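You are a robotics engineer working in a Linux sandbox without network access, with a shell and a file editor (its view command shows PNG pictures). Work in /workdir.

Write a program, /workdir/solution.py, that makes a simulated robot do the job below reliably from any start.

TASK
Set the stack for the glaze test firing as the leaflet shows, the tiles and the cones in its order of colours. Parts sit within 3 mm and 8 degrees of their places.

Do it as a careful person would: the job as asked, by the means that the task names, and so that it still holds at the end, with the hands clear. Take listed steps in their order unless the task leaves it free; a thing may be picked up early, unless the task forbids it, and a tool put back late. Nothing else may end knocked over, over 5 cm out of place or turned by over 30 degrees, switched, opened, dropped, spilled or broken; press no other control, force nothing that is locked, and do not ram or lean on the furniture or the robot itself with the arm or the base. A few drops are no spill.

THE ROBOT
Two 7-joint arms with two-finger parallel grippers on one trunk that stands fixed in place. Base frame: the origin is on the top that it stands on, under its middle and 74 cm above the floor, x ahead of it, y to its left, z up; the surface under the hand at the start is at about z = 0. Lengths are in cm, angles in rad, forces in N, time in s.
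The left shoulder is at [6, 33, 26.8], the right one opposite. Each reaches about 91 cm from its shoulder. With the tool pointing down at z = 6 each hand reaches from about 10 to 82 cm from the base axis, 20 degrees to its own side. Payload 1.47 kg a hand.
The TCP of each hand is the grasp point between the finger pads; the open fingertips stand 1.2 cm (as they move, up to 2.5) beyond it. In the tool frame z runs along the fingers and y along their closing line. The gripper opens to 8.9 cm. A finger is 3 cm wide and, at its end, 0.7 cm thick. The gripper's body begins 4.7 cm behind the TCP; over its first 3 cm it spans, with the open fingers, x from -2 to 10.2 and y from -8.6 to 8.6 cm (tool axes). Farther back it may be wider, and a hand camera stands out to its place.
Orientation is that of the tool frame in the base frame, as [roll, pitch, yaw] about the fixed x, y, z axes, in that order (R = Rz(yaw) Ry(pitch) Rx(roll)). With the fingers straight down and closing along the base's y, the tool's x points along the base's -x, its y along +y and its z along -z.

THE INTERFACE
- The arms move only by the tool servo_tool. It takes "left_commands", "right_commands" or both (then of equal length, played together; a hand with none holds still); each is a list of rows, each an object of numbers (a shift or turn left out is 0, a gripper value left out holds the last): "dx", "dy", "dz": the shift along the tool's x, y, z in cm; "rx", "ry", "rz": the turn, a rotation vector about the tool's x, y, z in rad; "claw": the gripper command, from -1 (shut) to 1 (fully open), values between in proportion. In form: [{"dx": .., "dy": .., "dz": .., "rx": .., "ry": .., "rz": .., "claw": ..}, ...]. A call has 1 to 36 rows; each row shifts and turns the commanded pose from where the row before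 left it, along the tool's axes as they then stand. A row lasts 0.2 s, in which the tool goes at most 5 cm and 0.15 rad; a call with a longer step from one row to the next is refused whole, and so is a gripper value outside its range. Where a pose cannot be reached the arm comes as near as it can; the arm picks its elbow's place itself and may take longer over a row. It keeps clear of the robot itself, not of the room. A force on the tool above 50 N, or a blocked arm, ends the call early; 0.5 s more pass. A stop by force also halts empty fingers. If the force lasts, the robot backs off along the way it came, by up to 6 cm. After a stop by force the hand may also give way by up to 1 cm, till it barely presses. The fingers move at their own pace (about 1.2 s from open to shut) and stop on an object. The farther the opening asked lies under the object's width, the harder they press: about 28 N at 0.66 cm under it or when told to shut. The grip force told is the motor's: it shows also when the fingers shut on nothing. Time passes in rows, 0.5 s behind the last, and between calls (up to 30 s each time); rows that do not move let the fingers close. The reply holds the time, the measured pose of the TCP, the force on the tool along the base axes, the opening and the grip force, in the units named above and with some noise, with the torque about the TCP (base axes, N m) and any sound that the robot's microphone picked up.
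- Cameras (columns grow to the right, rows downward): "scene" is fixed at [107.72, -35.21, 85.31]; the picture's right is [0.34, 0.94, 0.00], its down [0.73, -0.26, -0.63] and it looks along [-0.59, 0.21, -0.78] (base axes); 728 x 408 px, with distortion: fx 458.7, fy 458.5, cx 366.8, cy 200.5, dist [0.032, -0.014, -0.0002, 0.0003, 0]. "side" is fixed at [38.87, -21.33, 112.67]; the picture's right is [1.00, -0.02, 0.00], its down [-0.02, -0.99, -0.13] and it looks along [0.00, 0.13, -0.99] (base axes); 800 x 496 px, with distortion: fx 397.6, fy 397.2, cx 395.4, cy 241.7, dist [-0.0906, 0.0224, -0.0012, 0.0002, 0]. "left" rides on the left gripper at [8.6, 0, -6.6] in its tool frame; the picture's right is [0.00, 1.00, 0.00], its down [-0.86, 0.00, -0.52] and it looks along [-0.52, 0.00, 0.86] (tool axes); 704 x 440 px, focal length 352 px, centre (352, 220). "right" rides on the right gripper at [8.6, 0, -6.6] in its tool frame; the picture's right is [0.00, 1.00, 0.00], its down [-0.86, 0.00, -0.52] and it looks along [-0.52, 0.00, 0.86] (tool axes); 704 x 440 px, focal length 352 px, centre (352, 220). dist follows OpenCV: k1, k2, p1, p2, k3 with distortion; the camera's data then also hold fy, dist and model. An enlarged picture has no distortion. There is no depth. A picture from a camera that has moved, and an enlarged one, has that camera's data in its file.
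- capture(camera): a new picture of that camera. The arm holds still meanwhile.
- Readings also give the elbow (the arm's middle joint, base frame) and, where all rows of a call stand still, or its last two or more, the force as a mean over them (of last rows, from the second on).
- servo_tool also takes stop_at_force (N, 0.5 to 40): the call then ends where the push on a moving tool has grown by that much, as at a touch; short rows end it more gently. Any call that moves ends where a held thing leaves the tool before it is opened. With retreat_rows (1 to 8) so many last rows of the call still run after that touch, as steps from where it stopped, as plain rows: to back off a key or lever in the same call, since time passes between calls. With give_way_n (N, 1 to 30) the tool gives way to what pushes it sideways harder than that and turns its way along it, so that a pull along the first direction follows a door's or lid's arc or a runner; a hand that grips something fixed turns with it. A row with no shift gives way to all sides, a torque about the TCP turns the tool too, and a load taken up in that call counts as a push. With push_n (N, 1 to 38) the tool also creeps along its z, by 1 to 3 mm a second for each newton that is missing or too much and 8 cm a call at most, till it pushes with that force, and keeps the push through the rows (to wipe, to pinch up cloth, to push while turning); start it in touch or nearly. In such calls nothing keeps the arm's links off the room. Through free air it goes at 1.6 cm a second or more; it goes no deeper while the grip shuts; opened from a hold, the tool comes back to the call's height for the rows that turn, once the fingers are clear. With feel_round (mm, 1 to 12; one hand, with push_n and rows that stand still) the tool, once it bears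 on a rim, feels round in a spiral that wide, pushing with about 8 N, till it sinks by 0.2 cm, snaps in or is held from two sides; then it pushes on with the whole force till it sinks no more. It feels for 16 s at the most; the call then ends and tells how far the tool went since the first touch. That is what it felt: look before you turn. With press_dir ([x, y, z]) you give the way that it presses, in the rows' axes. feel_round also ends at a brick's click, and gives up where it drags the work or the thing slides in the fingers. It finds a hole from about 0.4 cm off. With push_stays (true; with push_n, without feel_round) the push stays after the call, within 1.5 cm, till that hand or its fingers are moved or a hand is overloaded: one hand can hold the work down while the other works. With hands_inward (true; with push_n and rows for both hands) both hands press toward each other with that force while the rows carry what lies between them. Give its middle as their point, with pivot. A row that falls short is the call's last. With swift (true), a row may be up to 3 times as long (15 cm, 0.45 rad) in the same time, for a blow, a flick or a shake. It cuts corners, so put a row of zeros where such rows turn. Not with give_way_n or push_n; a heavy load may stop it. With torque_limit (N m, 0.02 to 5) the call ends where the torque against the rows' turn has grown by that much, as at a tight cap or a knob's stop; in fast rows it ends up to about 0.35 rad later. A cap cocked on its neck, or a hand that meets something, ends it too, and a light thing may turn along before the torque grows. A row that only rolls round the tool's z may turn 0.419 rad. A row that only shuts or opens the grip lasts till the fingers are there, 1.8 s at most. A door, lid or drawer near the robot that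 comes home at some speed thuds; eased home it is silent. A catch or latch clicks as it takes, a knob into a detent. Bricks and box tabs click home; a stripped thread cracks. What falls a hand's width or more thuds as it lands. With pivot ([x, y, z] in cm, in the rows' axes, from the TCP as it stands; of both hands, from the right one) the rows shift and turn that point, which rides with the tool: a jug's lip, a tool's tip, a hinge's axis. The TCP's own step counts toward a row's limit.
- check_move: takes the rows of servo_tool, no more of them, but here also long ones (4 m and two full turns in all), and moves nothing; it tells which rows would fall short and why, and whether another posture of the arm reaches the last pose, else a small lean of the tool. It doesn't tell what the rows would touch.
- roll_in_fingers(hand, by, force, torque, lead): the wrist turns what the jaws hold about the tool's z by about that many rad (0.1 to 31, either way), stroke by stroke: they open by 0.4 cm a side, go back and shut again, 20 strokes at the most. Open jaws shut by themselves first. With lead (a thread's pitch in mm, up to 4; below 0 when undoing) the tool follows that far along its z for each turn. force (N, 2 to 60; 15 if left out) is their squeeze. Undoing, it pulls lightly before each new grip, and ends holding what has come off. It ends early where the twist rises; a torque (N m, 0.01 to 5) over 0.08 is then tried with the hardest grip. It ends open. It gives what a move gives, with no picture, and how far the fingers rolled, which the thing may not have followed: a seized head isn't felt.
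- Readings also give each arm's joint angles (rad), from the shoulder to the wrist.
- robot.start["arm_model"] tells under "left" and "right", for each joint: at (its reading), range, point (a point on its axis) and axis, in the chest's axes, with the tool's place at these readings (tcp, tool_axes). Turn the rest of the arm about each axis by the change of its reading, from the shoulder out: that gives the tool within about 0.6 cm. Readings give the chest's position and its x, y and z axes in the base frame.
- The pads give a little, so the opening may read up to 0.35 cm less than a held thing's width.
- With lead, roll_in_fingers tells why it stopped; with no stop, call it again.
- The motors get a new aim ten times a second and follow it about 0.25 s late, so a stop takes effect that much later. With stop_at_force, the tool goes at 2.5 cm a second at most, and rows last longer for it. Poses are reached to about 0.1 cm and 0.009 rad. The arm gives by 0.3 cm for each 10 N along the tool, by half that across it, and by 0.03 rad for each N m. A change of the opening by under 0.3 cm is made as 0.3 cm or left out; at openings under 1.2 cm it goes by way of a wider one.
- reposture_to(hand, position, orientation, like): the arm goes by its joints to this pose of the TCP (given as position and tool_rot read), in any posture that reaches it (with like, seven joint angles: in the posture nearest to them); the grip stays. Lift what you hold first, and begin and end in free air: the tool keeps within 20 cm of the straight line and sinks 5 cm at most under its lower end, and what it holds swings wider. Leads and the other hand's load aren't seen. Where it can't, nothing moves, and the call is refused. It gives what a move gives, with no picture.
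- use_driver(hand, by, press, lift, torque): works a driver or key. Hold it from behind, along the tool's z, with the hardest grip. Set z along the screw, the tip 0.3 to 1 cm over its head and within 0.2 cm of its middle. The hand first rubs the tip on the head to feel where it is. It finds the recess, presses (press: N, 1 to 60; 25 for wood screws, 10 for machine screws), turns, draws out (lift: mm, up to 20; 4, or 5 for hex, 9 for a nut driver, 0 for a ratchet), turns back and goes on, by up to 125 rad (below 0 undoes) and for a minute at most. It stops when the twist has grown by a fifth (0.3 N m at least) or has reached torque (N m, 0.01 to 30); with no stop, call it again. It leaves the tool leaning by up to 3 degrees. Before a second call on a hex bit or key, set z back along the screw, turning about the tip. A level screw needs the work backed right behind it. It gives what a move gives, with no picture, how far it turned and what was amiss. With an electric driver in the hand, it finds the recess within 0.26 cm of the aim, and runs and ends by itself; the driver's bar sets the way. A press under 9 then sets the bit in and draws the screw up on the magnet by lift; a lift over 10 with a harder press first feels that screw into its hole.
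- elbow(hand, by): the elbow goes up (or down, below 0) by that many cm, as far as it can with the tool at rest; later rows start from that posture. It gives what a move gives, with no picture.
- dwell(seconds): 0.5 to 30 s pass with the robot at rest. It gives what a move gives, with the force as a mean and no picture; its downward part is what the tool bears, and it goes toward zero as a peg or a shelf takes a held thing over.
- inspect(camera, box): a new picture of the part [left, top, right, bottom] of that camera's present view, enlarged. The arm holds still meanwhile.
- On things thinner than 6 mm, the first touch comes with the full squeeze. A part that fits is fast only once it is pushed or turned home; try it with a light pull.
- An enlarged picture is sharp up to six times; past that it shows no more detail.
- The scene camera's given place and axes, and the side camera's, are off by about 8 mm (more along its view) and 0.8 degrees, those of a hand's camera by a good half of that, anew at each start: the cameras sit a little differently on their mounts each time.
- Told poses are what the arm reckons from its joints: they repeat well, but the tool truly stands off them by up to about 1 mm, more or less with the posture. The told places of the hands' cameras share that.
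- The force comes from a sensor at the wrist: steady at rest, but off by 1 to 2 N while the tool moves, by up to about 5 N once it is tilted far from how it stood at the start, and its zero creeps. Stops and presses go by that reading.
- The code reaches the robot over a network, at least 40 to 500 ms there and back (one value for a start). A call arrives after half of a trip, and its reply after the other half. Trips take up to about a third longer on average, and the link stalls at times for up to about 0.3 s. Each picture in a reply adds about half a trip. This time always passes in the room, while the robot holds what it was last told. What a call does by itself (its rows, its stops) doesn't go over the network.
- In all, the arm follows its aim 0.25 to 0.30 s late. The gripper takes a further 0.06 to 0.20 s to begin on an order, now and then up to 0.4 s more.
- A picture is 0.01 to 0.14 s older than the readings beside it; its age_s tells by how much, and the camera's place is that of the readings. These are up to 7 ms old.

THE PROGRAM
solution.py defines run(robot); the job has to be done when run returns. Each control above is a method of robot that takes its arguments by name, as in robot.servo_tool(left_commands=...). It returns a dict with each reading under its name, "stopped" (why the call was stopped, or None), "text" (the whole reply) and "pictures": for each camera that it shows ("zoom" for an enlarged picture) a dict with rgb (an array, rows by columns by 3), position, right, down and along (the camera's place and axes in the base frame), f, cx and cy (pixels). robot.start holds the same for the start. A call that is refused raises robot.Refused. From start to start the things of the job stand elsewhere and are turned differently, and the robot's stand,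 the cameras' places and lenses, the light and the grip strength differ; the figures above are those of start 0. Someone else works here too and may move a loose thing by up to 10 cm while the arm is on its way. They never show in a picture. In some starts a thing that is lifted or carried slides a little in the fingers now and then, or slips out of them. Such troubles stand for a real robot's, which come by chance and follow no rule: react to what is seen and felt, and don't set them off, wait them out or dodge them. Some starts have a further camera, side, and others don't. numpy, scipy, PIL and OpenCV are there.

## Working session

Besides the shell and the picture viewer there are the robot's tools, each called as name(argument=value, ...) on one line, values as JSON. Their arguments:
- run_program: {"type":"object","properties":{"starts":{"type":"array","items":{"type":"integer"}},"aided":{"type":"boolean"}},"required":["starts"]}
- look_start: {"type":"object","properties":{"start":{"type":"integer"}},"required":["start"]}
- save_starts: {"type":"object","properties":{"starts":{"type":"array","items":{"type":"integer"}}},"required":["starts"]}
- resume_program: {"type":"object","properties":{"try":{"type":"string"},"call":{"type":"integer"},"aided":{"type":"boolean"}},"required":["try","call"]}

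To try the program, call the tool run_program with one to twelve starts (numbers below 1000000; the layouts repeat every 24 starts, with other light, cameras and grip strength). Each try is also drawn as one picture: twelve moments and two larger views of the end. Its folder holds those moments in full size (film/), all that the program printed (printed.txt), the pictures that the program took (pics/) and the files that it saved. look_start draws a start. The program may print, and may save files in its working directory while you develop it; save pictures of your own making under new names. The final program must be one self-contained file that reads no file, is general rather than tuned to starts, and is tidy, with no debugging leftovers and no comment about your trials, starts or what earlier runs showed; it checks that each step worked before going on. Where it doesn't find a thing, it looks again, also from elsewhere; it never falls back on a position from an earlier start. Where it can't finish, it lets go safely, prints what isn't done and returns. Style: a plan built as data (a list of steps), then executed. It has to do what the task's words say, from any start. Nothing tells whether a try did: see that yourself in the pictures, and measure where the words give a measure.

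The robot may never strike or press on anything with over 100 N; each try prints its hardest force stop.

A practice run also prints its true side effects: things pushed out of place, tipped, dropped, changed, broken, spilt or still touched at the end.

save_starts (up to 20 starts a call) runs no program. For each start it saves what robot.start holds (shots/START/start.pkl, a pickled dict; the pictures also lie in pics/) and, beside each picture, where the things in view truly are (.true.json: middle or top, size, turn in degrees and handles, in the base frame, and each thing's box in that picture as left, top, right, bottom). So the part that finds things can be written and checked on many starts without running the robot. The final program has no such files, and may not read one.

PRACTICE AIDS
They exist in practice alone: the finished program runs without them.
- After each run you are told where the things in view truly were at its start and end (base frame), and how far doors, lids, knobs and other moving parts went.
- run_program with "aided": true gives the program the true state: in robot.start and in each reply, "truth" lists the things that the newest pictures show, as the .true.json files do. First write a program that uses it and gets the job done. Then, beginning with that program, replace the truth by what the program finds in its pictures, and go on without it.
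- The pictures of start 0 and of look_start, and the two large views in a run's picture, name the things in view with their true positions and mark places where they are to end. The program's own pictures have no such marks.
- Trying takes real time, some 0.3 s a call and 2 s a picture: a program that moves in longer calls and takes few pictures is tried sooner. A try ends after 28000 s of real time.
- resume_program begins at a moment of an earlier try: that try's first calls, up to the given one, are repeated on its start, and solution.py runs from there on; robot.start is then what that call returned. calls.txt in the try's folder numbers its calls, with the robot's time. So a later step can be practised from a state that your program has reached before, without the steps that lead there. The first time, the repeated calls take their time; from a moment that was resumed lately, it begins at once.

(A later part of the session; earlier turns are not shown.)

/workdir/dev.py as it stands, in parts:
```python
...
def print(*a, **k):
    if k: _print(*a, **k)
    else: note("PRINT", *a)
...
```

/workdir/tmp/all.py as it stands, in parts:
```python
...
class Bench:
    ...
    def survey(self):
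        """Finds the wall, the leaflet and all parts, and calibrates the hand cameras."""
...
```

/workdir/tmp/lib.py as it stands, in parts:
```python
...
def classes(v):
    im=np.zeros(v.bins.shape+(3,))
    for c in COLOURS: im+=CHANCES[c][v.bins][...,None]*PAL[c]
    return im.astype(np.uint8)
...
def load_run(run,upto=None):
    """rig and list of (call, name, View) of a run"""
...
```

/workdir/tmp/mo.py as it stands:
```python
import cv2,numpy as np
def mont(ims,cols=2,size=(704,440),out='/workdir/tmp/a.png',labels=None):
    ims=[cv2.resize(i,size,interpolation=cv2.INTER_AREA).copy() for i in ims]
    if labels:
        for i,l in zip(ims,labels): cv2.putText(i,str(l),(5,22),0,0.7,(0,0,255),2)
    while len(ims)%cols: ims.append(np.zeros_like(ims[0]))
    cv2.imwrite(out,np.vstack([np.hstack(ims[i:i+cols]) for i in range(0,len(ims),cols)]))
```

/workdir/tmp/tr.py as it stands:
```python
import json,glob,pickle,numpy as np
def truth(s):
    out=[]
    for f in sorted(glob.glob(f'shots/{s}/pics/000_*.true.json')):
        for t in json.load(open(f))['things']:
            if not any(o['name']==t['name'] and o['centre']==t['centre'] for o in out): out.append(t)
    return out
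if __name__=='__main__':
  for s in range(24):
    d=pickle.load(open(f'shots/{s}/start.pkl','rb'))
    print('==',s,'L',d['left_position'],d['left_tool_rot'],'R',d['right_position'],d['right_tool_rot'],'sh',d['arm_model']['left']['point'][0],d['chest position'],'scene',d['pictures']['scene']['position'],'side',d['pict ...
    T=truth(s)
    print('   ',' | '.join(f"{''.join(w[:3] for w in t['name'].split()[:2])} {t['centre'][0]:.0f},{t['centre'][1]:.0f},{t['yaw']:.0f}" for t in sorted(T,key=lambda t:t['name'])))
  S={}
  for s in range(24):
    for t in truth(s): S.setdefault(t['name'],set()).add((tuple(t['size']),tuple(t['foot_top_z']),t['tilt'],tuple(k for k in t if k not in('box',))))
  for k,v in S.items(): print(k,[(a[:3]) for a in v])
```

```bash
cd /workdir; head -22 runs/028_start104/log.txt | cut -c1-200; cat tmp/t38.py; cat src/40_view.py; sed -n '/^def find/,/^def [a-eg-z]/p' src/45_fit.py
```

```text
[1 t1 c2] table 91.0 [ -39.4 -129. ] [43.5  5.7] [2463, 0, 0, -4899]
[1 t1 c2] cover 2 0.649
[3 t3 c3] table 91.0 [ -39.5 -129. ] [43.6  6.3] [2480, 0, 0, -4817]
[3 t3 c3] cover 3 0.451
[5 t6 c4] table 91.0 [ -39.5 -129. ] [44.2  9.4] [2690, 0, 0, -4816]
[5 t6 c4] cover 4 0.31
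[7 t10 c4] table 91.0 [ -39.5 -129.1] [44.2  9.4] [2684, 0, 0, -4867]
[7 t10 c4] cover 5 0.189
[10 t15 c5] table 91.0 [ -39.5 -129.1] [44.1  9.4] [2673, 0, 0, -4948]
[10 t15 c5] cover 6 0.137
[13 t21 c6] table 91.0 [ -39.4 -129.1] [44.1  9.2] [2672, 0, 0, -4980]
[13 t21 c6] cover 7 0.107
[15 t24 c7] table 91.0 [ -39.4 -129.1] [44.7  9.2] [3514, 0, 0, -4980]
[15 t24 c7] cover 8 0.096
[15 t24 c8]     leaflet [(62.0, 24.0, 0.84), (61.0, 24.0, 0.74)]
[15 t24 c8] add leaflet [(62.1, 24.05, 0.0, -1.2, 0.84)]
[15 t24 c10]     bottom shelf []
[15 t24 c10] add bottom shelf []
[15 t24 c10] cover 0 1.0
[17 t30 c10] cover 1 0.536
[20 t38 c11] cover 2 0.386
[22 t43 c11] cover 3 0.26
from lib import *
run=sys.argv[1]; calls=list(map(int,sys.argv[2:]))
b=load_bench(run,max(calls)); _,vs=load_run(run,max(calls)); ims=[]
for (n,cam,_),v in zip(vs,b.views):
    if n in calls: ims+=[v.rgb[...,::-1],classes(v)]
mont(ims,2,(528,330))
# ------------------------------------------------------------------------------ pictures

# Each material's spread in hue, and its tones from light to shade as redness, yellowness
# and log brightness, all taken against the table's.
COLOURS = {
    "table": (0.009, [(0.02, 0.008, 0.2), (-0.012, -0.006, -0.05), (0.003, 0.02, -0.8)]),
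    "white": (0.008, [(0.02, -0.025, 0.7), (0.028, -0.012, 0.25)]),
    "cream": (0.009, [(0.033, 0.018, 0.6), (0.042, 0.038, 0.15), (0.06, 0.09, -0.3)]),
    "tan": (0.012, [(0.08, 0.08, 0.45), (0.09, 0.11, 0.05), (0.125, 0.18, -0.5)]),
    "brown": (0.016, [(0.11, 0.05, -0.1), (0.12, 0.09, -0.5), (0.17, 0.13, -1.1)]),
    "orange": (0.018, [(0.19, 0.155, 0.3), (0.22, 0.19, 0), (0.3, 0.27, -0.7)]),
    "red": (0.025, [(0.33, 0.15, -0.1), (0.36, 0.18, -0.5), (0.47, 0.25, -0.9)]),
    "green": (0.025, [(-0.16, 0.02, 0), (-0.2, 0.04, -0.6)]),
    "blue": (0.03, [(-0.07, -0.29, 0.1), (-0.1, -0.31, -0.5)]),
    "yellow": (0.025, [(0.06, 0.24, 0.2), (0.1, 0.32, -0.4)]),
    "pink": (0.02, [(0.16, -0.01, 0.3), (0.21, 0.06, -0.2), (0.29, 0.1, -0.6)]),
    "grey": (0.01, [(0.008, -0.055, -0.2), (0.015, -0.02, -0.7), (0.028, 0.01, -0.95)]),
    "teal": (0.02, [(-0.11, -0.12, 0), (-0.14, -0.12, -0.6)]),
    "black": (0.02, [(0.02, -0.03, -1.3), (0.03, 0.02, -2)]),
}
TONE_LOW, TONE_STEP, TONE_BINS = np.array([(-0.28, -0.38, -2), (0.005, 0.005, 0.15), (160, 150, 21)])


def tones(rgb):
    """Redness, yellowness and log brightness of pixels."""
    red, green, blue = np.moveaxis(rgb + 4, -1, 0)
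    total = red + green + blue
    return np.stack([(red - green) / total, (red + green - 2 * blue) / (2 * total),
                     np.log(total / 3)], -1)


def colour_chances():
    """For each material, the chance that a pixel in each bin of tones shows it."""
    grid = (np.indices(TONE_BINS.astype(int)).reshape(3, -1).T + 0.5) * TONE_STEP + TONE_LOW
    weights = {}
    for colour, (spread, line) in COLOURS.items():
        scale = np.array([spread, spread, 0.2])
        nearest = np.inf
        for a, b in itertools.pairwise(line / scale):
            offset = grid / scale - a
            share = (offset @ (b - a) / length(b - a) ** 2).clip(0, 1)
            nearest = np.minimum(nearest, length(offset - share[:, None] * (b - a)))
        weights[colour] = (1 + nearest ** 2 / 8) ** -6
    total = sum(weights.values()) + 3e-4
    return {colour: (weight / total).astype(np.float32) for colour, weight in weights.items()}


CHANCES = colour_chances()


class Screens:
    """Solids and spheres that may stand in a line of sight, and backdrops that make an edge unclear."""

    def __init__(self, solids=(), centres=np.zeros((0, 3)), radii=np.zeros(0), backdrops=()):
        self.solids, self.centres, self.radii, self.backdrops = list(solids), centres, radii, backdrops
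        self.low, self.high = np.reshape([(s.low, s.high) for s in solids], (-1, 2, 3)).swapaxes(0, 1)

    def hide(self, eye, points, grown=0.1):
        rays, centres = points - eye, self.centres - eye
        far = length(rays)[:, None]
        along = (rays @ centres.T / far).clip(0, far)
        hidden = (length(centres) ** 2 - along ** 2 < self.radii ** 2).any(1)
        near = ((self.low < np.maximum(points.max(0), eye) + 0.2)
                & (self.high > np.minimum(points.min(0), eye) - 0.2))
        for index in np.flatnonzero(near.all(1)):
            hidden |= self.solids[index].hides(eye, points, grown)
        for solid in self.backdrops:
            hidden |= solid.hides(eye, eye + 4 * rays, 1.2)
        return hidden


class Camera:
    """What stays the same in a camera's pictures: its seat on its mount and its colour cast."""

    def __init__(self):
        self.pose, self.table = np.eye(4), None

    def balance(self, views):
        """Takes the table's colour from the space ahead of the robot."""
        ahead = box(np.arange(0, 70), np.arange(-40, 40), (0,))
        rgb = np.vstack([pick(view.rgb, view.project(ahead[view.sees(ahead)])[0]) for view in views])
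        rgb = rgb[(rgb.min(1) > 25) & (rgb[:, 2] < 1.05 * rgb[:, 1])]
        if len(rgb) > 100:
            tone = tones(rgb) / (0.022, 0.022, 0.6)
            greenness = 0.3 * tone[:, 1] - tone[:, 0]
            near = np.abs(greenness - np.percentile(greenness, 88)) < 0.3
            for _ in range(4):
                near = length(tone - np.median(tone[near], axis=0)) < 1
            self.table = np.median(rgb[near], axis=0)


def pick(image, pixels):
    """The image's values at pixels (..., 2), interpolated."""
    flat = pixels.reshape(-1, 2).astype(np.float32)
    rows = np.resize(flat, (len(flat) // 1000 + 1, 1000, 2))
    values = cv2.remap(image, rows, None, cv2.INTER_LINEAR, borderMode=cv2.BORDER_REPLICATE)
    values = values.reshape((-1,) + image.shape[2:])[:len(flat)]
    return values.reshape(pixels.shape[:-1] + image.shape[2:]).astype(np.float32)


class View:
    """A picture, and the robot as it stood then, with its loads and bare.

    Its pose is the error of the arm's reckoning.
    """

    def __init__(self, picture, camera, screens, bare):
        self.camera, self.screens, self.bare, self.pose = camera, screens, bare, np.eye(4)
        axes = np.c_[picture["right"], picture["down"], picture["along"]]
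        self.told = frame(Rotation.from_matrix(axes).as_matrix(), picture["position"])
        self.focal = np.array([picture["f"], picture.get("fy", picture["f"])])
        self.centre = np.array([picture["cx"], picture["cy"]]) - 0.5
        self.rgb = picture["rgb"]
        if "dist" in picture:
            lens = np.r_[np.c_[np.diag(self.focal), self.centre], [(0, 0, 1)]]
            self.rgb = cv2.undistort(self.rgb, lens, np.array(picture["dist"]))

    @property
    def eye(self):
        return self.told @ self.camera.pose @ self.pose

    def bins(self):
        """The bin of each pixel's tone."""
        rgb = cv2.GaussianBlur(self.rgb.astype(np.float32), (0, 0), 0.8)
        tone = tones(rgb * np.float32(self.camera.table.mean() / self.camera.table))
        usual = np.log(self.camera.table.mean())
        table = (length(tone[..., :2]) < 0.012) & (np.abs(tone[..., 2] - usual) < 0.7)
        tone[..., 2] -= np.median(tone[table, 2]) if table.mean() > 0.03 else usual
        index = ((tone - TONE_LOW) / TONE_STEP).clip(0, TONE_BINS - 1).astype(np.int32)
        return np.ravel_multi_index(np.moveaxis(index, -1, 0), TONE_BINS.astype(int)).astype(np.int32)

    def chance(self, colour, pixels):
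        """The chance that the pixels show that material."""
        return pick(chance_map(self, colour), pixels)

    def project(self, points):
        """The pixels of points, and their depths."""
        local = apply(inverse(self.eye), points)
        return local[..., :2] / local[..., 2:].clip(0.1) * self.focal + self.centre, local[..., 2]

    def frames(self, points):
        pixels, depth = self.project(points)
        size = np.array(self.rgb.shape[1::-1])
        return (depth > 2) & (pixels > 4).all(-1) & (pixels < size - 5).all(-1)

    def sees(self, points, *screens):
        seen = self.frames(points)
        for screen in (self.screens, *screens):
            if seen.any():
                seen[seen] = ~screen.hide(self.eye[:3, 3], points[seen])
        return seen


@functools.lru_cache(maxsize=32)
def chance_map(view, colour):
    return CHANCES[colour][view.bins]


def find(kind, stands, views, others, area, count=1, turns=None):
    """The best matches in the area for things of a kind that lie in one of these ways."""
    matches = []
    larger = solids_of(other for other in others if other.kind.radius >= kind.radius)
    for stand in stands:
        angles = turns or all_turns(kind, stand)
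        places = spots(kind, stand, angles, views, area)
        off_the_robot = nearest(views[0].screens.solids, places + (0, 0, 0.5), 2) > 0.8
        poses = [at(*place) @ stand for place in places[off_the_robot]]
        poses = [pose for pose in poses if not overlaps(Thing(kind, pose), larger)]
        matches += [search(kind, pose, views, others, max(1.5, 0.3 * kind.radius), angles)
                    for pose in poses[:count + 3]]
    found = []
    for score, thing in sorted(matches, key=lambda pair: -pair[0])[:count + 3]:
        if score > 0.25:
            support = settle(thing, views, others)
            if support.share > 0.3 and not overlaps(thing, solids_of(others)):
                found.append((score + support.share, thing))
    best = []
    note("   ", kind.name, [(*t.pose[:2, 3].round(), round(s, 2)) for s, t in found])  #D
    for score, thing in sorted(found, key=lambda pair: -pair[0]):
        if len(best) < count and not overlaps(thing, solids_of(best)):
            thing.score = score  #D
            best.append(thing)
    return best
```

```bash
cd /workdir/tmp; cat > t89.py <<'E'
from lib import *
run=sys.argv[1]; calls=list(map(int,sys.argv[2:]))
rig,vs=load_run(run,max(calls)); ims=[]
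print({n:c.table for n,c in rig.cameras.items()})
for n,cam,v in vs:
    if n in calls and cam!='scene': ims+=[v.rgb[...,::-1],classes(v)]; print(n,cam)
mont(ims,4,(440,275))
E
python t89.py 028_start104 0 5 7 10 13 15
```

```text
{'scene': array([111., 104.,  76.], dtype=float32), 'left': array([105., 102.,  77.], dtype=float32), 'right': array([108., 104.,  76.], dtype=float32)}
0 left
0 right
5 right
7 left
10 right
13 right
15 right
```

View /workdir/tmp/a.png

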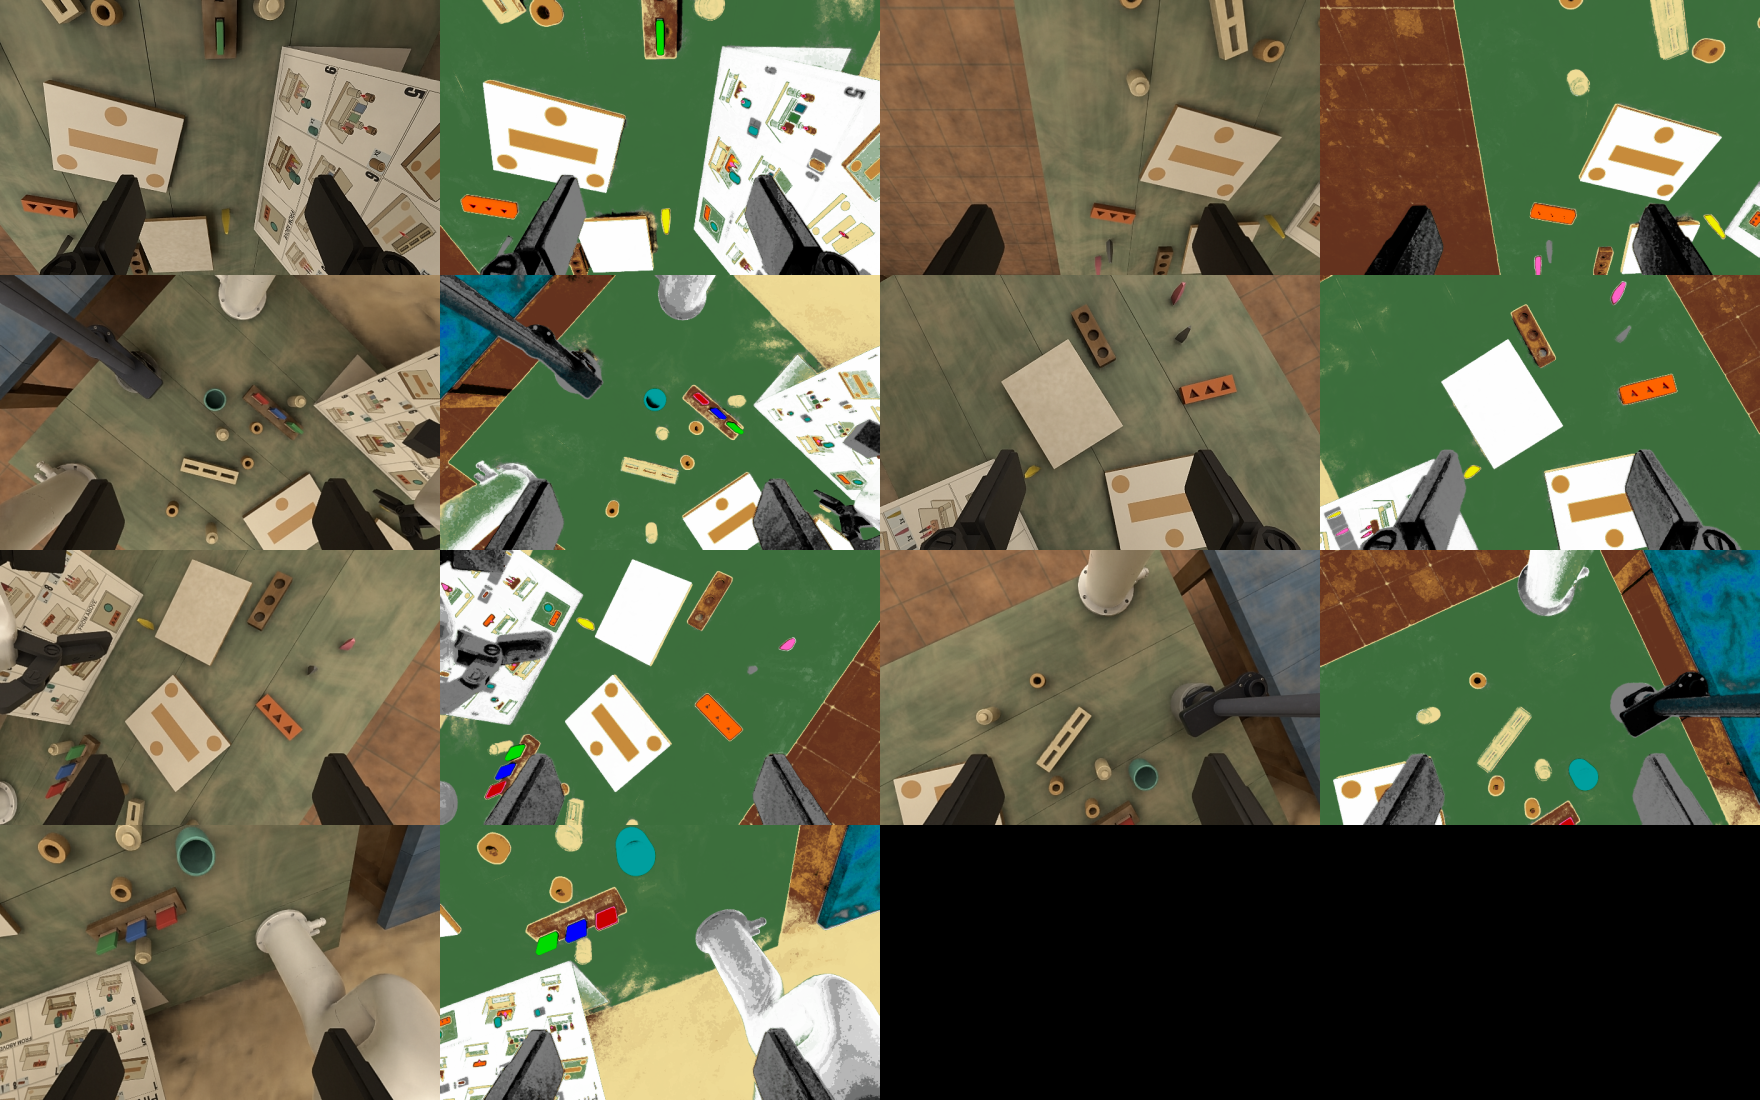

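```bash
cd /workdir; grep -h "add leaflet" runs/027_start80/log.txt runs/026_start56/log.txt; sed -n '/^def overlaps/,/^def find/p' src/45_fit.py | head -20; grep -n "LEAFLET\|SHEET" src/30_parts.py; sed -n '/^LEAFLET/,/^$/p' src/30_parts.py; sed -n '/^def spots/,/^def [a-z]/p;/^def search/,/^def [a-z]/p;/^def colour_score/,/^def [a-z]/p;/^def settle/,/^def [a-z]/p' src/45_fit.py; python - <<'E'
import pickle
for r in ('027_start80','026_start56'):
    print([(n,p[:3,3].round(1)) for n,p in pickle.load(open(f'/workdir/runs/{r}/survey.pkl','rb'))['things'][:2]])
E
grep -h "    leaflet" runs/02[5-8]*/log.txt | sed 's/.*leaflet//' | tr '\n' ' '
```

```text
[14 t27 c9] add leaflet [(61.38, 23.88, 0.0, -0.6, 1.12)]
[18 t38 c15] add leaflet [(60.68, 23.85, 0.0, -1.8, 1.0)]
def overlaps(thing, solids):
    """Whether the core of a thing lies in any of the solids."""
    core = apply(thing.pose, (thing.kind.corners + thing.kind.middle) / 2)
    return nearest(solids, np.vstack([core, thing.middle]), 1).min() < -0.1


def find(kind, stands, views, others, area, count=1, turns=None):
142:SHEET = np.array([(x, y, z) for x in (-21.05, 21.05) for y, z in ((0, 0.45), (15.05, 26.55))])
143:LEAFLET = Kind(
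144:    "leaflet", [("white", np.vstack([SHEET, SHEET.mean(0) + (0, 0.01, 0)]))], turns=1,
145:    bulk=[np.vstack([SHEET, box((-21, 21), (0, 20), (0,))])])
147:SHEET_AXES = frame(spin(0, -2.094), SHEET[1])
LEAFLET = Kind(
    "leaflet", [("white", np.vstack([SHEET, SHEET.mean(0) + (0, 0.01, 0)]))], turns=1,
    bulk=[np.vstack([SHEET, box((-21, 21), (0, 20), (0,))])])
# The sheet's axes from its top left corner, and where on it the tiles and cones are drawn.
SHEET_AXES = frame(spin(0, -2.094), SHEET[1])
DRAWN_TILES = [(24.4, 6.0), (26.0, 6.35), (27.6, 6.65)]
DRAWN_CONES = [(16.4, 23.3), (17.4, 23.45), (18.45, 23.6)]

def search(kind, pose, views, others, spread, turns):
    """The best match for the pose, after level shifts up to spread and those turns about
    the upright through its middle, as (score, thing)."""
    screens = Screens(solids_of(others))
    thing = Thing(kind, pose)
    views = [view for view in views if view.frames(apply(pose, kind.corners)).any()]
    for step in spread / 5 / 3 ** np.arange(2 + (spread > 6)):
        shifts, pivot = grid(step, 5), at(*thing.middle)
        poses = [pivot @ at(yaw=turn) @ inverse(pivot) @ thing.pose for turn in turns]
        scores = np.array([match(kind, p, shifts, views, screens, 0.7 * step) for p in poses])
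        turn, shift = np.unravel_index(scores.argmax(), scores.shape)
        thing.pose = at(*shifts[shift]) @ poses[turn]
        turns = np.arange(-2, 3) * (turns[1] - turns[0]) / 2.5 if len(turns) > 1 else [0]
    return scores.max(), thing


def all_turns(kind, pose):
def settle(thing, views, others):
    """Fits a thing's edges, also with the turns that its colours do not tell apart."""
    turns = np.arange(4) * np.pi / 6 if thing.kind.turns == 3 else (0,)
    if thing.kind is PLAQUE or thing.pose[2, 2] < 0.9:
        turns = (0, np.pi)
    pivot = at(*apply(thing.pose, thing.kind.patches[0][1]).mean(0))
    results, others = [], [other for other in others if other is not thing]
    widest = max(1, thing.kind.radius / 10)
    reaches = [reach for reach in (2, 1.2, 0.6, 0.3, 0.15, 0.15) if reach < widest]
    for turn in turns:
        trial = Thing(thing.kind, pivot @ at(yaw=turn) @ inverse(pivot) @ thing.pose)
        support = fit_one(trial, views, others, on_table(trial, 2, 0.5), reaches)
        results.append((support, trial.pose))
    support, thing.pose = max(results, key=lambda result: result[0].share)
    return support


def chart(colour, views, area):
def spots(kind, stand, turns, views, area):
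    """The places in an area (a grid of points) where a thing's colours gather, best first."""
    steps = np.array([area[1, 0] - area[0, 0], area[0, 1] - area[0, 0]])[:, :2]
    half = int((length(apply(stand, kind.corners)[:, :2]).max() + 2.5) / length(steps[0]))
    cells = np.moveaxis(np.mgrid[-half:half + 1, -half:half + 1], 0, -1) @ steps
    fields, charts = np.zeros((len(turns), *area.shape[:2])), {}
    for colour, corners in kind.patches:
        corners = apply(stand, corners)
        key = colour, corners[:, 2].mean().round(1)
        if key not in charts:
            charts[key] = chart(colour, views, area + (0, 0, key[1]))
        for field, turn in zip(fields, turns):
            sides = ConvexHull(apply(at(yaw=turn), corners)[:, :2]).equations
            outside = (cells @ sides[:, :2].T + sides[:, 2]).max(-1)
            inner, outer = outside < 0.2, (outside > 0.5) & (outside < 2.5)
            stencil = inner / inner.sum() - outer / outer.sum()
            field += cv2.filter2D(charts[key], -1, stencil, borderType=cv2.BORDER_CONSTANT)
    field = fields.max(0) / len(kind.patches)
    peaks = (field > 0.12) & (field == cv2.dilate(field, np.ones((7, 7))))
    return area[peaks][np.argsort(-field[peaks])]


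def overlaps(thing, solids):
[('leaflet', array([61.2, 24.1,  0. ])), ('bottom shelf', array([57.1, -3.8,  0. ]))]
[('leaflet', array([61.1, 24.2,  0. ])), ('bottom shelf', array([57. , -3.7,  0. ]))]
 [(46.0, 25.0, 1.22), (46.0, 25.0, 1.22)]  [(55.0, 2.0, 1.47)]  [(50.0, 4.0, 1.48), (50.0, 4.0, 1.48)]  [(53.0, -11.0, 0.99), (53.0, -11.0, 0.99), (53.0, -11.0, 0.99)]  [(54.0, -25.0, 1.27), (54.0, -25.0, 1.19), (54.0, -25.0, 1.1)]  [(50.0, -4.0, 1.14), (50.0, -4.0, 1.12)]  [(51.0, -4.0, 1.23), (51.0, -4.0, 1.2)]  [(54.0, -1.0, 1.09), (54.0, -1.0, 1.09), (54.0, -1.0, 1.08), (54.0, -1.0, 1.07)]  [(67.0, 23.0, 1.12), (67.0, 23.0, 1.11)]  [(60.0, 24.0, 1.23), (60.0, 24.0, 1.22), (60.0, 24.0, 1.21)]  [(52.0, 3.0, 1.47), (52.0, 3.0, 1.4), (52.0, 3.0, 1.22)]  [(53.0, -6.0, 0.75), (53.0, -6.0, 0.74)]  [(61.0, 24.0, 1.0), (61.0, 24.0, 0.99)]  [(40.0, 25.0, 1.12), (40.0, 25.0, 1.11)]  [(60.0, 24.0, 1.24), (60.0, 24.0, 1.24), (60.0, 24.0, 1.23)]  [(52.0, -10.0, 0.99), (52.0, -10.0, 0.97)]  [(58.0, 22.0, 0.97)]  [(53.0, 4.0, 0.95), (53.0, 4.0, 0.93)]  [(64.0, 22.0, 0.88), (64.0, 22.0, 0.86), (64.0, 22.0, 0.85)]  [(53.0, 21.0, 0.92), (52.0, 21.0, 0.99), (52.0, 21.0, 0.99)]  [(52.0, 8.0, 1.0), (52.0, 8.0, 0.99), (52.0, 8.0, 0.84)]  [(46.0, 22.0, 1.42), (33.0, 22.0, 0.79)]  [(55.0, 10.0, 1.15), (55.0, 10.0, 1.15)]  [(50.0, -4.0, 0.93), (50.0, -4.0, 0.88), (50.0, -4.0, 0.87)]  [(40.0, 25.0, 1.09)]  [(60.0, 24.0, 1.37), (60.0, 24.0, 1.36)]  [(46.0, 22.0, 1.43), (46.0, 22.0, 1.42), (46.0, 22.0, 1.41)]  [(50.0, 4.0, 0.94), (50.0, 3.0, 0.75)]  [(53.0, -11.0, 1.13), (53.0, -11.0, 1.12)]  [(53.0, -1.0, 1.39), (53.0, -1.0, 1.39), (53.0, -1.0, 1.39)]  [(61.0, 24.0, 1.12), (61.0, 24.0, 1.11)]  [(60.0, 24.0, 1.0)]  [(54.0, 4.0, 1.33), (54.0, 4.0, 1.32)]  [(64.0, 22.0, 1.12), (64.0, 22.0, 1.12), (64.0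, 22.0, 1.11)]  [(53.0, 22.0, 1.01), (53.0, 22.0, 0.99)]  [(50.0, -5.0, 1.18), (50.0, -5.0, 1.16), (50.0, -5.0, 1.16)]  [(54.0, -1.0, 1.17), (54.0, -1.0, 1.17)]  [(62.0, 24.0, 0.84), (61.0, 24.0, 0.74)]  [(68.0, 23.0, 0.94), (68.0, 23.0, 0.94)]  [(60.0, 24.0, 0.94), (60.0, 24.0, 0.93), (60.0, 24.0, 0.89)]  [(40.0, 24.0, 1.26)]  [(60.0, 24.0, 0.83), (60.0, 24.0, 0.82)]  [(63.0, 22.0, 0.87), (63.0, 22.0, 0.81)]  [(53.0, 21.0, 0.95), (53.0, 21.0, 1.04), (53.0, 21.0, 1.04)]  [(46.0, 22.0, 1.14), (46.0, 22.0, 1.14)]  [(50.0, -5.0, 1.1), (50.0, -5.0, 0.99), (50.0, -5.0, 0.96)]  [(53.0, 22.0, 0.93), (53.0, 22.0, 0.92)]  [(50.0, -5.0, 1.24), (50.0, -5.0, 1.24), (50.0, -5.0, 1.2)] 
```

```bash
cd /workdir && ls && wc -l src/*.py && cat src/45_fit.py
```

```text
build.py
dev.py
pics
runs
shots
solution.py
src
start0
tmp
    34 src/00_head.py
   116 src/10_geometry.py
   172 src/20_arm.py
   151 src/30_parts.py
   159 src/40_view.py
   271 src/45_fit.py
   266 src/50_space.py
   175 src/55_grips.py
   118 src/60_rig.py
    58 src/65_table.py
   361 src/70_bench.py
   217 src/75_planner.py
   395 src/80_handler.py
   254 src/99_run.py
  2747 total
# ------------------------------------------------------------ finding and measuring things

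# The share of a thing's visible edge points that meet an edge in the pictures, and their count.
Support = namedtuple("Support", "share count")


def edges_in_view(view, thing, screens, outline_only=False):
    """The edge points of a thing that a view shows: their numbers, their places, their
    outward normals in the picture, and the share of the outline that they make up."""
    edges, pose, eye = thing.kind.edges, thing.pose, view.eye
    local = (inverse(pose) @ eye)[:3, 3]
    facing = (edges.faces[..., :3] @ local + edges.faces[..., 3] > 0).sum(1)
    if outline_only:
        index = np.flatnonzero((facing == 1) & (edges.colours != ""))
        index = index[::len(index) // 90 + 1]
    else:
        sharp = np.sum(edges.faces[:, 0, :3] * edges.faces[:, 1, :3], axis=1) < 0.6
        index = np.flatnonzero((facing == 1) | (facing == 2) & sharp)
    whole = len(index)
    for solid in thing.kind.solids:
        index = index[~solid.hides(local, edges.points[index], -0.02)]
    index = index[view.sees(apply(pose, edges.points[index]), screens)]
    across = np.cross(edges.points[index] - local, edges.lines[index])
    across *= np.sign(np.sum(across * (local - edges.middles[index]), axis=1))[:, None]
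    normals = across @ pose[:3, :3].T @ eye[:3, :2]
    normals /= length(normals)[:, None] + 1e-9
    colours = np.where(facing[index] == 1, edges.colours[index], "")
    return index, apply(pose, edges.points[index]), normals, colours, len(index) / max(whole, 1)


def match(kind, pose, shifts, views, screens, slack):
    """How well the colours in the views agree with the pose after each shift; 1 at best."""
    total, weight = np.zeros(len(shifts)), 0.15
    for view in views:
        index, points, normals, colours, share = edges_in_view(view, Thing(kind, pose), screens, True)
        if len(index) < 6:
            continue
        inward = apply(pose, kind.edges.middles[index]) - points
        pixels, depth = view.project(points + shifts[:, None])
        outer = pixels + normals * np.maximum(2.5, slack * view.focal[0] / depth.clip(2))[..., None]
        depths = np.minimum(np.where(index % 2, 1.5, 4) * slack / length(inward), 0.5)
        inner = view.project(points + inward * depths[:, None] + shifts[:, None])[0]
        agreement = np.zeros(depth.shape)
        for colour in set(colours):
            own = colours == colour
            agreement[:, own] = view.chance(colour, inner[:, own]) - view.chance(colour, outer[:, own])
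        total += share * agreement.mean(1)
        weight += share
    return total / weight


def trace(view, pixels, normals, colours, reach):
    """How far along each normal the nearest strong edge lies (pixels), and how clear it is."""
    step = max(0.5, reach / 10)
    offsets = np.arange(-int(reach / step) - 5, int(reach / step) + 6) * step
    line = pixels[:, None] + offsets[:, None] * normals[:, None]
    aside = normals[:, None, ::-1] * (-1.3, 1.3)
    rgb = pick(view.rgb, np.stack([line - aside, line, line + aside])).mean(0)
    contrast = rgb @ np.array([(0.33, 0.34, 0.33), (1.2, -1.2, 0), (0, 1, -1)]).T
    slope = length(gaussian_filter1d(contrast, max(1.0, 0.9 / step), axis=1, order=1)) / step
    merit = np.sqrt(slope) * np.exp(-(offsets / reach) ** 2 / 2)
    for colour in set(colours) - {""}:
        own = colours == colour
        chance = view.chance(colour, line[own])
        merit[own] *= 0.4 + (np.roll(chance, 5, axis=1) - np.roll(chance, -5, axis=1)).clip(0)
    peak = (slope > np.roll(slope, 1, axis=1)) & (slope >= np.roll(slope, -1, axis=1))
    merit *= peak & (np.abs(offsets) <= reach)
    best, rows = merit.argmax(1).clip(1, len(offsets) - 2), np.arange(len(pixels))
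    before, top, after = (slope[rows, best + k] for k in (-1, 0, 1))
    finer = (after - before) / (2 * (2 * top - before - after).clip(1e-6))
    clear = ((top * max(1, step) - 1.2) / 3).clip(0, 1) * (merit[rows, best] > 0)
    return offsets[best] + step * finer.clip(-0.5, 0.5), clear


def freedom(spreads, about=np.eye(4)):
    """The twists by which a pose may be off, from six spreads along and about some axes."""
    axes, point = about[:3, :3], about[:3, 3]
    return np.block([[axes, np.cross(point, axes.T).T], [np.zeros((3, 3)), axes]]) * spreads


def stands_round(thing):
    """Whether a turn about the upright leaves a thing the same."""
    return not thing.kind.turns and abs(thing.pose[2, 2]) > 0.9


def on_table(thing, shift, turn):
    """The freedom of a thing that lies on something level."""
    spreads = (shift, shift, 0, 0, 0, 0 if stands_round(thing) else turn)
    return freedom(spreads, inverse(thing.pose) @ at(*thing.middle))


def fit(things, views, others, freedoms, reaches=(0.6, 0.3, 0.15)):
    """Moves the things, views and cameras in freedoms until the edges meet those seen.

    The edges are sought within each of the reaches in turn. Returns each thing's support.
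    """
    slots = {block: slice(6 * n, 6 * n + 6) for n, block in enumerate(freedoms)}
    state, support = np.zeros(6 * len(slots)), {}
    for reach in reaches:
        rows, misses, weights, scales, owners = [np.zeros((0, len(state)))], [[]], [[]], [[]], []
        for thing in things:
            rest = [other for other in dict.fromkeys([*things, *others]) if other is not thing]
            alike = [other for other in rest if (thing.kind, other.kind) == (TOP_SHELF, BOTTOM_SHELF)]
            screens = Screens(solids_of(rest), backdrops=solids_of(alike))
            for view in views:
                index, points, normals, colours, _ = edges_in_view(view, thing, screens)
                if len(index) < 3:
                    continue
                pixels, depth = view.project(points)
                size = depth / view.focal[0]
                miss, clear = trace(view, pixels, normals, colours, max(2.5, reach / np.median(size)))
                local = apply(inverse(view.eye), points)
                pull = np.c_[normals, -np.sum(normals * local[:, :2], axis=1) / depth]
                own = pull @ view.eye[:3, :3].T @ thing.pose[:3, :3]
                by_view = -np.c_[pull, np.cross(local, pull)]
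                row = np.zeros((len(index), len(state)))
                for block, slope in ((thing, np.c_[own, np.cross(thing.kind.edges.points[index], own)]),
                                     (view, by_view), (view.camera, by_view)):
                    if block in slots:
                        row[:, slots[block]] = slope @ freedoms[block]
                rows.append(row)
                misses.append(miss * size)
                weights.append(clear * np.where((colours == "") & (reach > 0.35), 0.2, 1))
                scales.append(np.hypot(0.025, 0.6 * size))
                owners += [thing] * len(index)
        rows, misses, weights, scales = map(np.concatenate, (rows, misses, weights, scales))
        step = np.zeros(len(state))
        for blur in reach * np.array([1, 0.5, 0.25, 0.1, 0.1]):
            trust = weights / (1 + (misses - rows @ step) ** 2 / (scales ** 2 + blur ** 2)) ** 2
            weighted = rows.T * trust / (2 * scales) ** 2
            step = np.linalg.solve(weighted @ rows + np.eye(len(state)), weighted @ misses - state)
        state += step
        for block, slot in slots.items():
            block.pose = block.pose @ twist(freedoms[block] @ step[slot])
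        met = weights * np.exp(-((misses - rows @ step) / scales) ** 2 / 4)
        for thing in things:
            own = np.array([owner is thing for owner in owners], bool)
            support[thing] = Support(met[own].sum() / (own.sum() + 3), own.sum())
    return support


def fit_one(thing, views, others, spread, reaches):
    """Fits one thing to views that stay as they are. Returns its support."""
    return fit([thing], views, others, {thing: spread}, reaches)[thing]


def as_seen(thing, view, others):
    """A thing's kind with only the edge points that a view shows clearly, each just where it shows."""
    index, points, normals, colours, _ = edges_in_view(view, thing, Screens(solids_of(others)))
    if len(index) < 10:
        return thing.kind
    pixels, depth = view.project(points)
    size = depth / view.focal[0]
    miss, clear = trace(view, pixels, normals, colours, max(2.5, 0.2 / np.median(size)))
    points = points + (normals * (miss * size)[:, None]) @ view.eye[:3, :2].T
    kind = copy.copy(thing.kind)
    edges = Edges(apply(inverse(thing.pose), points), *(column[index] for column in kind.edges[1:]))
    kind.edges, kind.solids = Edges(*(column[clear > 0.4] for column in edges)), []
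    return kind


def grid(step, count):
    """Level shifts on a square grid."""
    steps = np.arange(-count, count + 1) * step
    return box(steps, steps, (0,))


def search(kind, pose, views, others, spread, turns):
    """The best match for the pose, after level shifts up to spread and those turns about
    the upright through its middle, as (score, thing)."""
    screens = Screens(solids_of(others))
    thing = Thing(kind, pose)
    views = [view for view in views if view.frames(apply(pose, kind.corners)).any()]
    for step in spread / 5 / 3 ** np.arange(2 + (spread > 6)):
        shifts, pivot = grid(step, 5), at(*thing.middle)
        poses = [pivot @ at(yaw=turn) @ inverse(pivot) @ thing.pose for turn in turns]
        scores = np.array([match(kind, p, shifts, views, screens, 0.7 * step) for p in poses])
        turn, shift = np.unravel_index(scores.argmax(), scores.shape)
        thing.pose = at(*shifts[shift]) @ poses[turn]
        turns = np.arange(-2, 3) * (turns[1] - turns[0]) / 2.5 if len(turns) > 1 else [0]
    return scores.max(), thing


def all_turns(kind, pose):
    """Turns about the upright that cover every look of a thing that lies like this."""
    count = kind.turns if pose[2, 2] > 0.9 else 1
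    return np.arange(0, 2 * np.pi / count - 0.01, np.pi / 15) if count else [0.0]


def settle(thing, views, others):
    """Fits a thing's edges, also with the turns that its colours do not tell apart."""
    turns = np.arange(4) * np.pi / 6 if thing.kind.turns == 3 else (0,)
    if thing.kind is PLAQUE or thing.pose[2, 2] < 0.9:
        turns = (0, np.pi)
    pivot = at(*apply(thing.pose, thing.kind.patches[0][1]).mean(0))
    results, others = [], [other for other in others if other is not thing]
    widest = max(1, thing.kind.radius / 10)
    reaches = [reach for reach in (2, 1.2, 0.6, 0.3, 0.15, 0.15) if reach < widest]
    for turn in turns:
        trial = Thing(thing.kind, pivot @ at(yaw=turn) @ inverse(pivot) @ thing.pose)
        support = fit_one(trial, views, others, on_table(trial, 2, 0.5), reaches)
        results.append((support, trial.pose))
    support, thing.pose = max(results, key=lambda result: result[0].share)
    return support


def chart(colour, views, area):
    """How much the views agree that each point of a grid has that colour."""
    votes, seen = np.zeros(area.shape[:2]), np.full(area.shape[:2], 0.3)
    coarse = area[1::3, 1::3]
    for view in views:
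        sees = np.uint8(view.sees(coarse.reshape(-1, 3)).reshape(coarse.shape[:2]))
        sees = cv2.resize(sees, area.shape[1::-1], interpolation=cv2.INTER_NEAREST)
        votes += sees * view.chance(colour, view.project(area)[0])
        seen += sees
    return votes / seen


def spots(kind, stand, turns, views, area):
    """The places in an area (a grid of points) where a thing's colours gather, best first."""
    steps = np.array([area[1, 0] - area[0, 0], area[0, 1] - area[0, 0]])[:, :2]
    half = int((length(apply(stand, kind.corners)[:, :2]).max() + 2.5) / length(steps[0]))
    cells = np.moveaxis(np.mgrid[-half:half + 1, -half:half + 1], 0, -1) @ steps
    fields, charts = np.zeros((len(turns), *area.shape[:2])), {}
    for colour, corners in kind.patches:
        corners = apply(stand, corners)
        key = colour, corners[:, 2].mean().round(1)
        if key not in charts:
            charts[key] = chart(colour, views, area + (0, 0, key[1]))
        for field, turn in zip(fields, turns):
            sides = ConvexHull(apply(at(yaw=turn), corners)[:, :2]).equations
            outside = (cells @ sides[:, :2].T + sides[:, 2]).max(-1)
            inner, outer = outside < 0.2, (outside > 0.5) & (outside < 2.5)
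            stencil = inner / inner.sum() - outer / outer.sum()
            field += cv2.filter2D(charts[key], -1, stencil, borderType=cv2.BORDER_CONSTANT)
    field = fields.max(0) / len(kind.patches)
    peaks = (field > 0.12) & (field == cv2.dilate(field, np.ones((7, 7))))
    return area[peaks][np.argsort(-field[peaks])]


def overlaps(thing, solids):
    """Whether the core of a thing lies in any of the solids."""
    core = apply(thing.pose, (thing.kind.corners + thing.kind.middle) / 2)
    return nearest(solids, np.vstack([core, thing.middle]), 1).min() < -0.1


def find(kind, stands, views, others, area, count=1, turns=None):
    """The best matches in the area for things of a kind that lie in one of these ways."""
    matches = []
    larger = solids_of(other for other in others if other.kind.radius >= kind.radius)
    for stand in stands:
        angles = turns or all_turns(kind, stand)
        places = spots(kind, stand, angles, views, area)
        off_the_robot = nearest(views[0].screens.solids, places + (0, 0, 0.5), 2) > 0.8
        poses = [at(*place) @ stand for place in places[off_the_robot]]
        poses = [pose for pose in poses if not overlaps(Thing(kind, pose), larger)]
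        matches += [search(kind, pose, views, others, max(1.5, 0.3 * kind.radius), angles)
                    for pose in poses[:count + 3]]
    found = []
    for score, thing in sorted(matches, key=lambda pair: -pair[0])[:count + 3]:
        if score > 0.25:
            support = settle(thing, views, others)
            if support.share > 0.3 and not overlaps(thing, solids_of(others)):
                found.append((score + support.share, thing))
    best = []
    note("   ", kind.name, [(*t.pose[:2, 3].round(), round(s, 2)) for s, t in found])  #D
    for score, thing in sorted(found, key=lambda pair: -pair[0]):
        if len(best) < count and not overlaps(thing, solids_of(best)):
            thing.score = score  #D
            best.append(thing)
    return best
```

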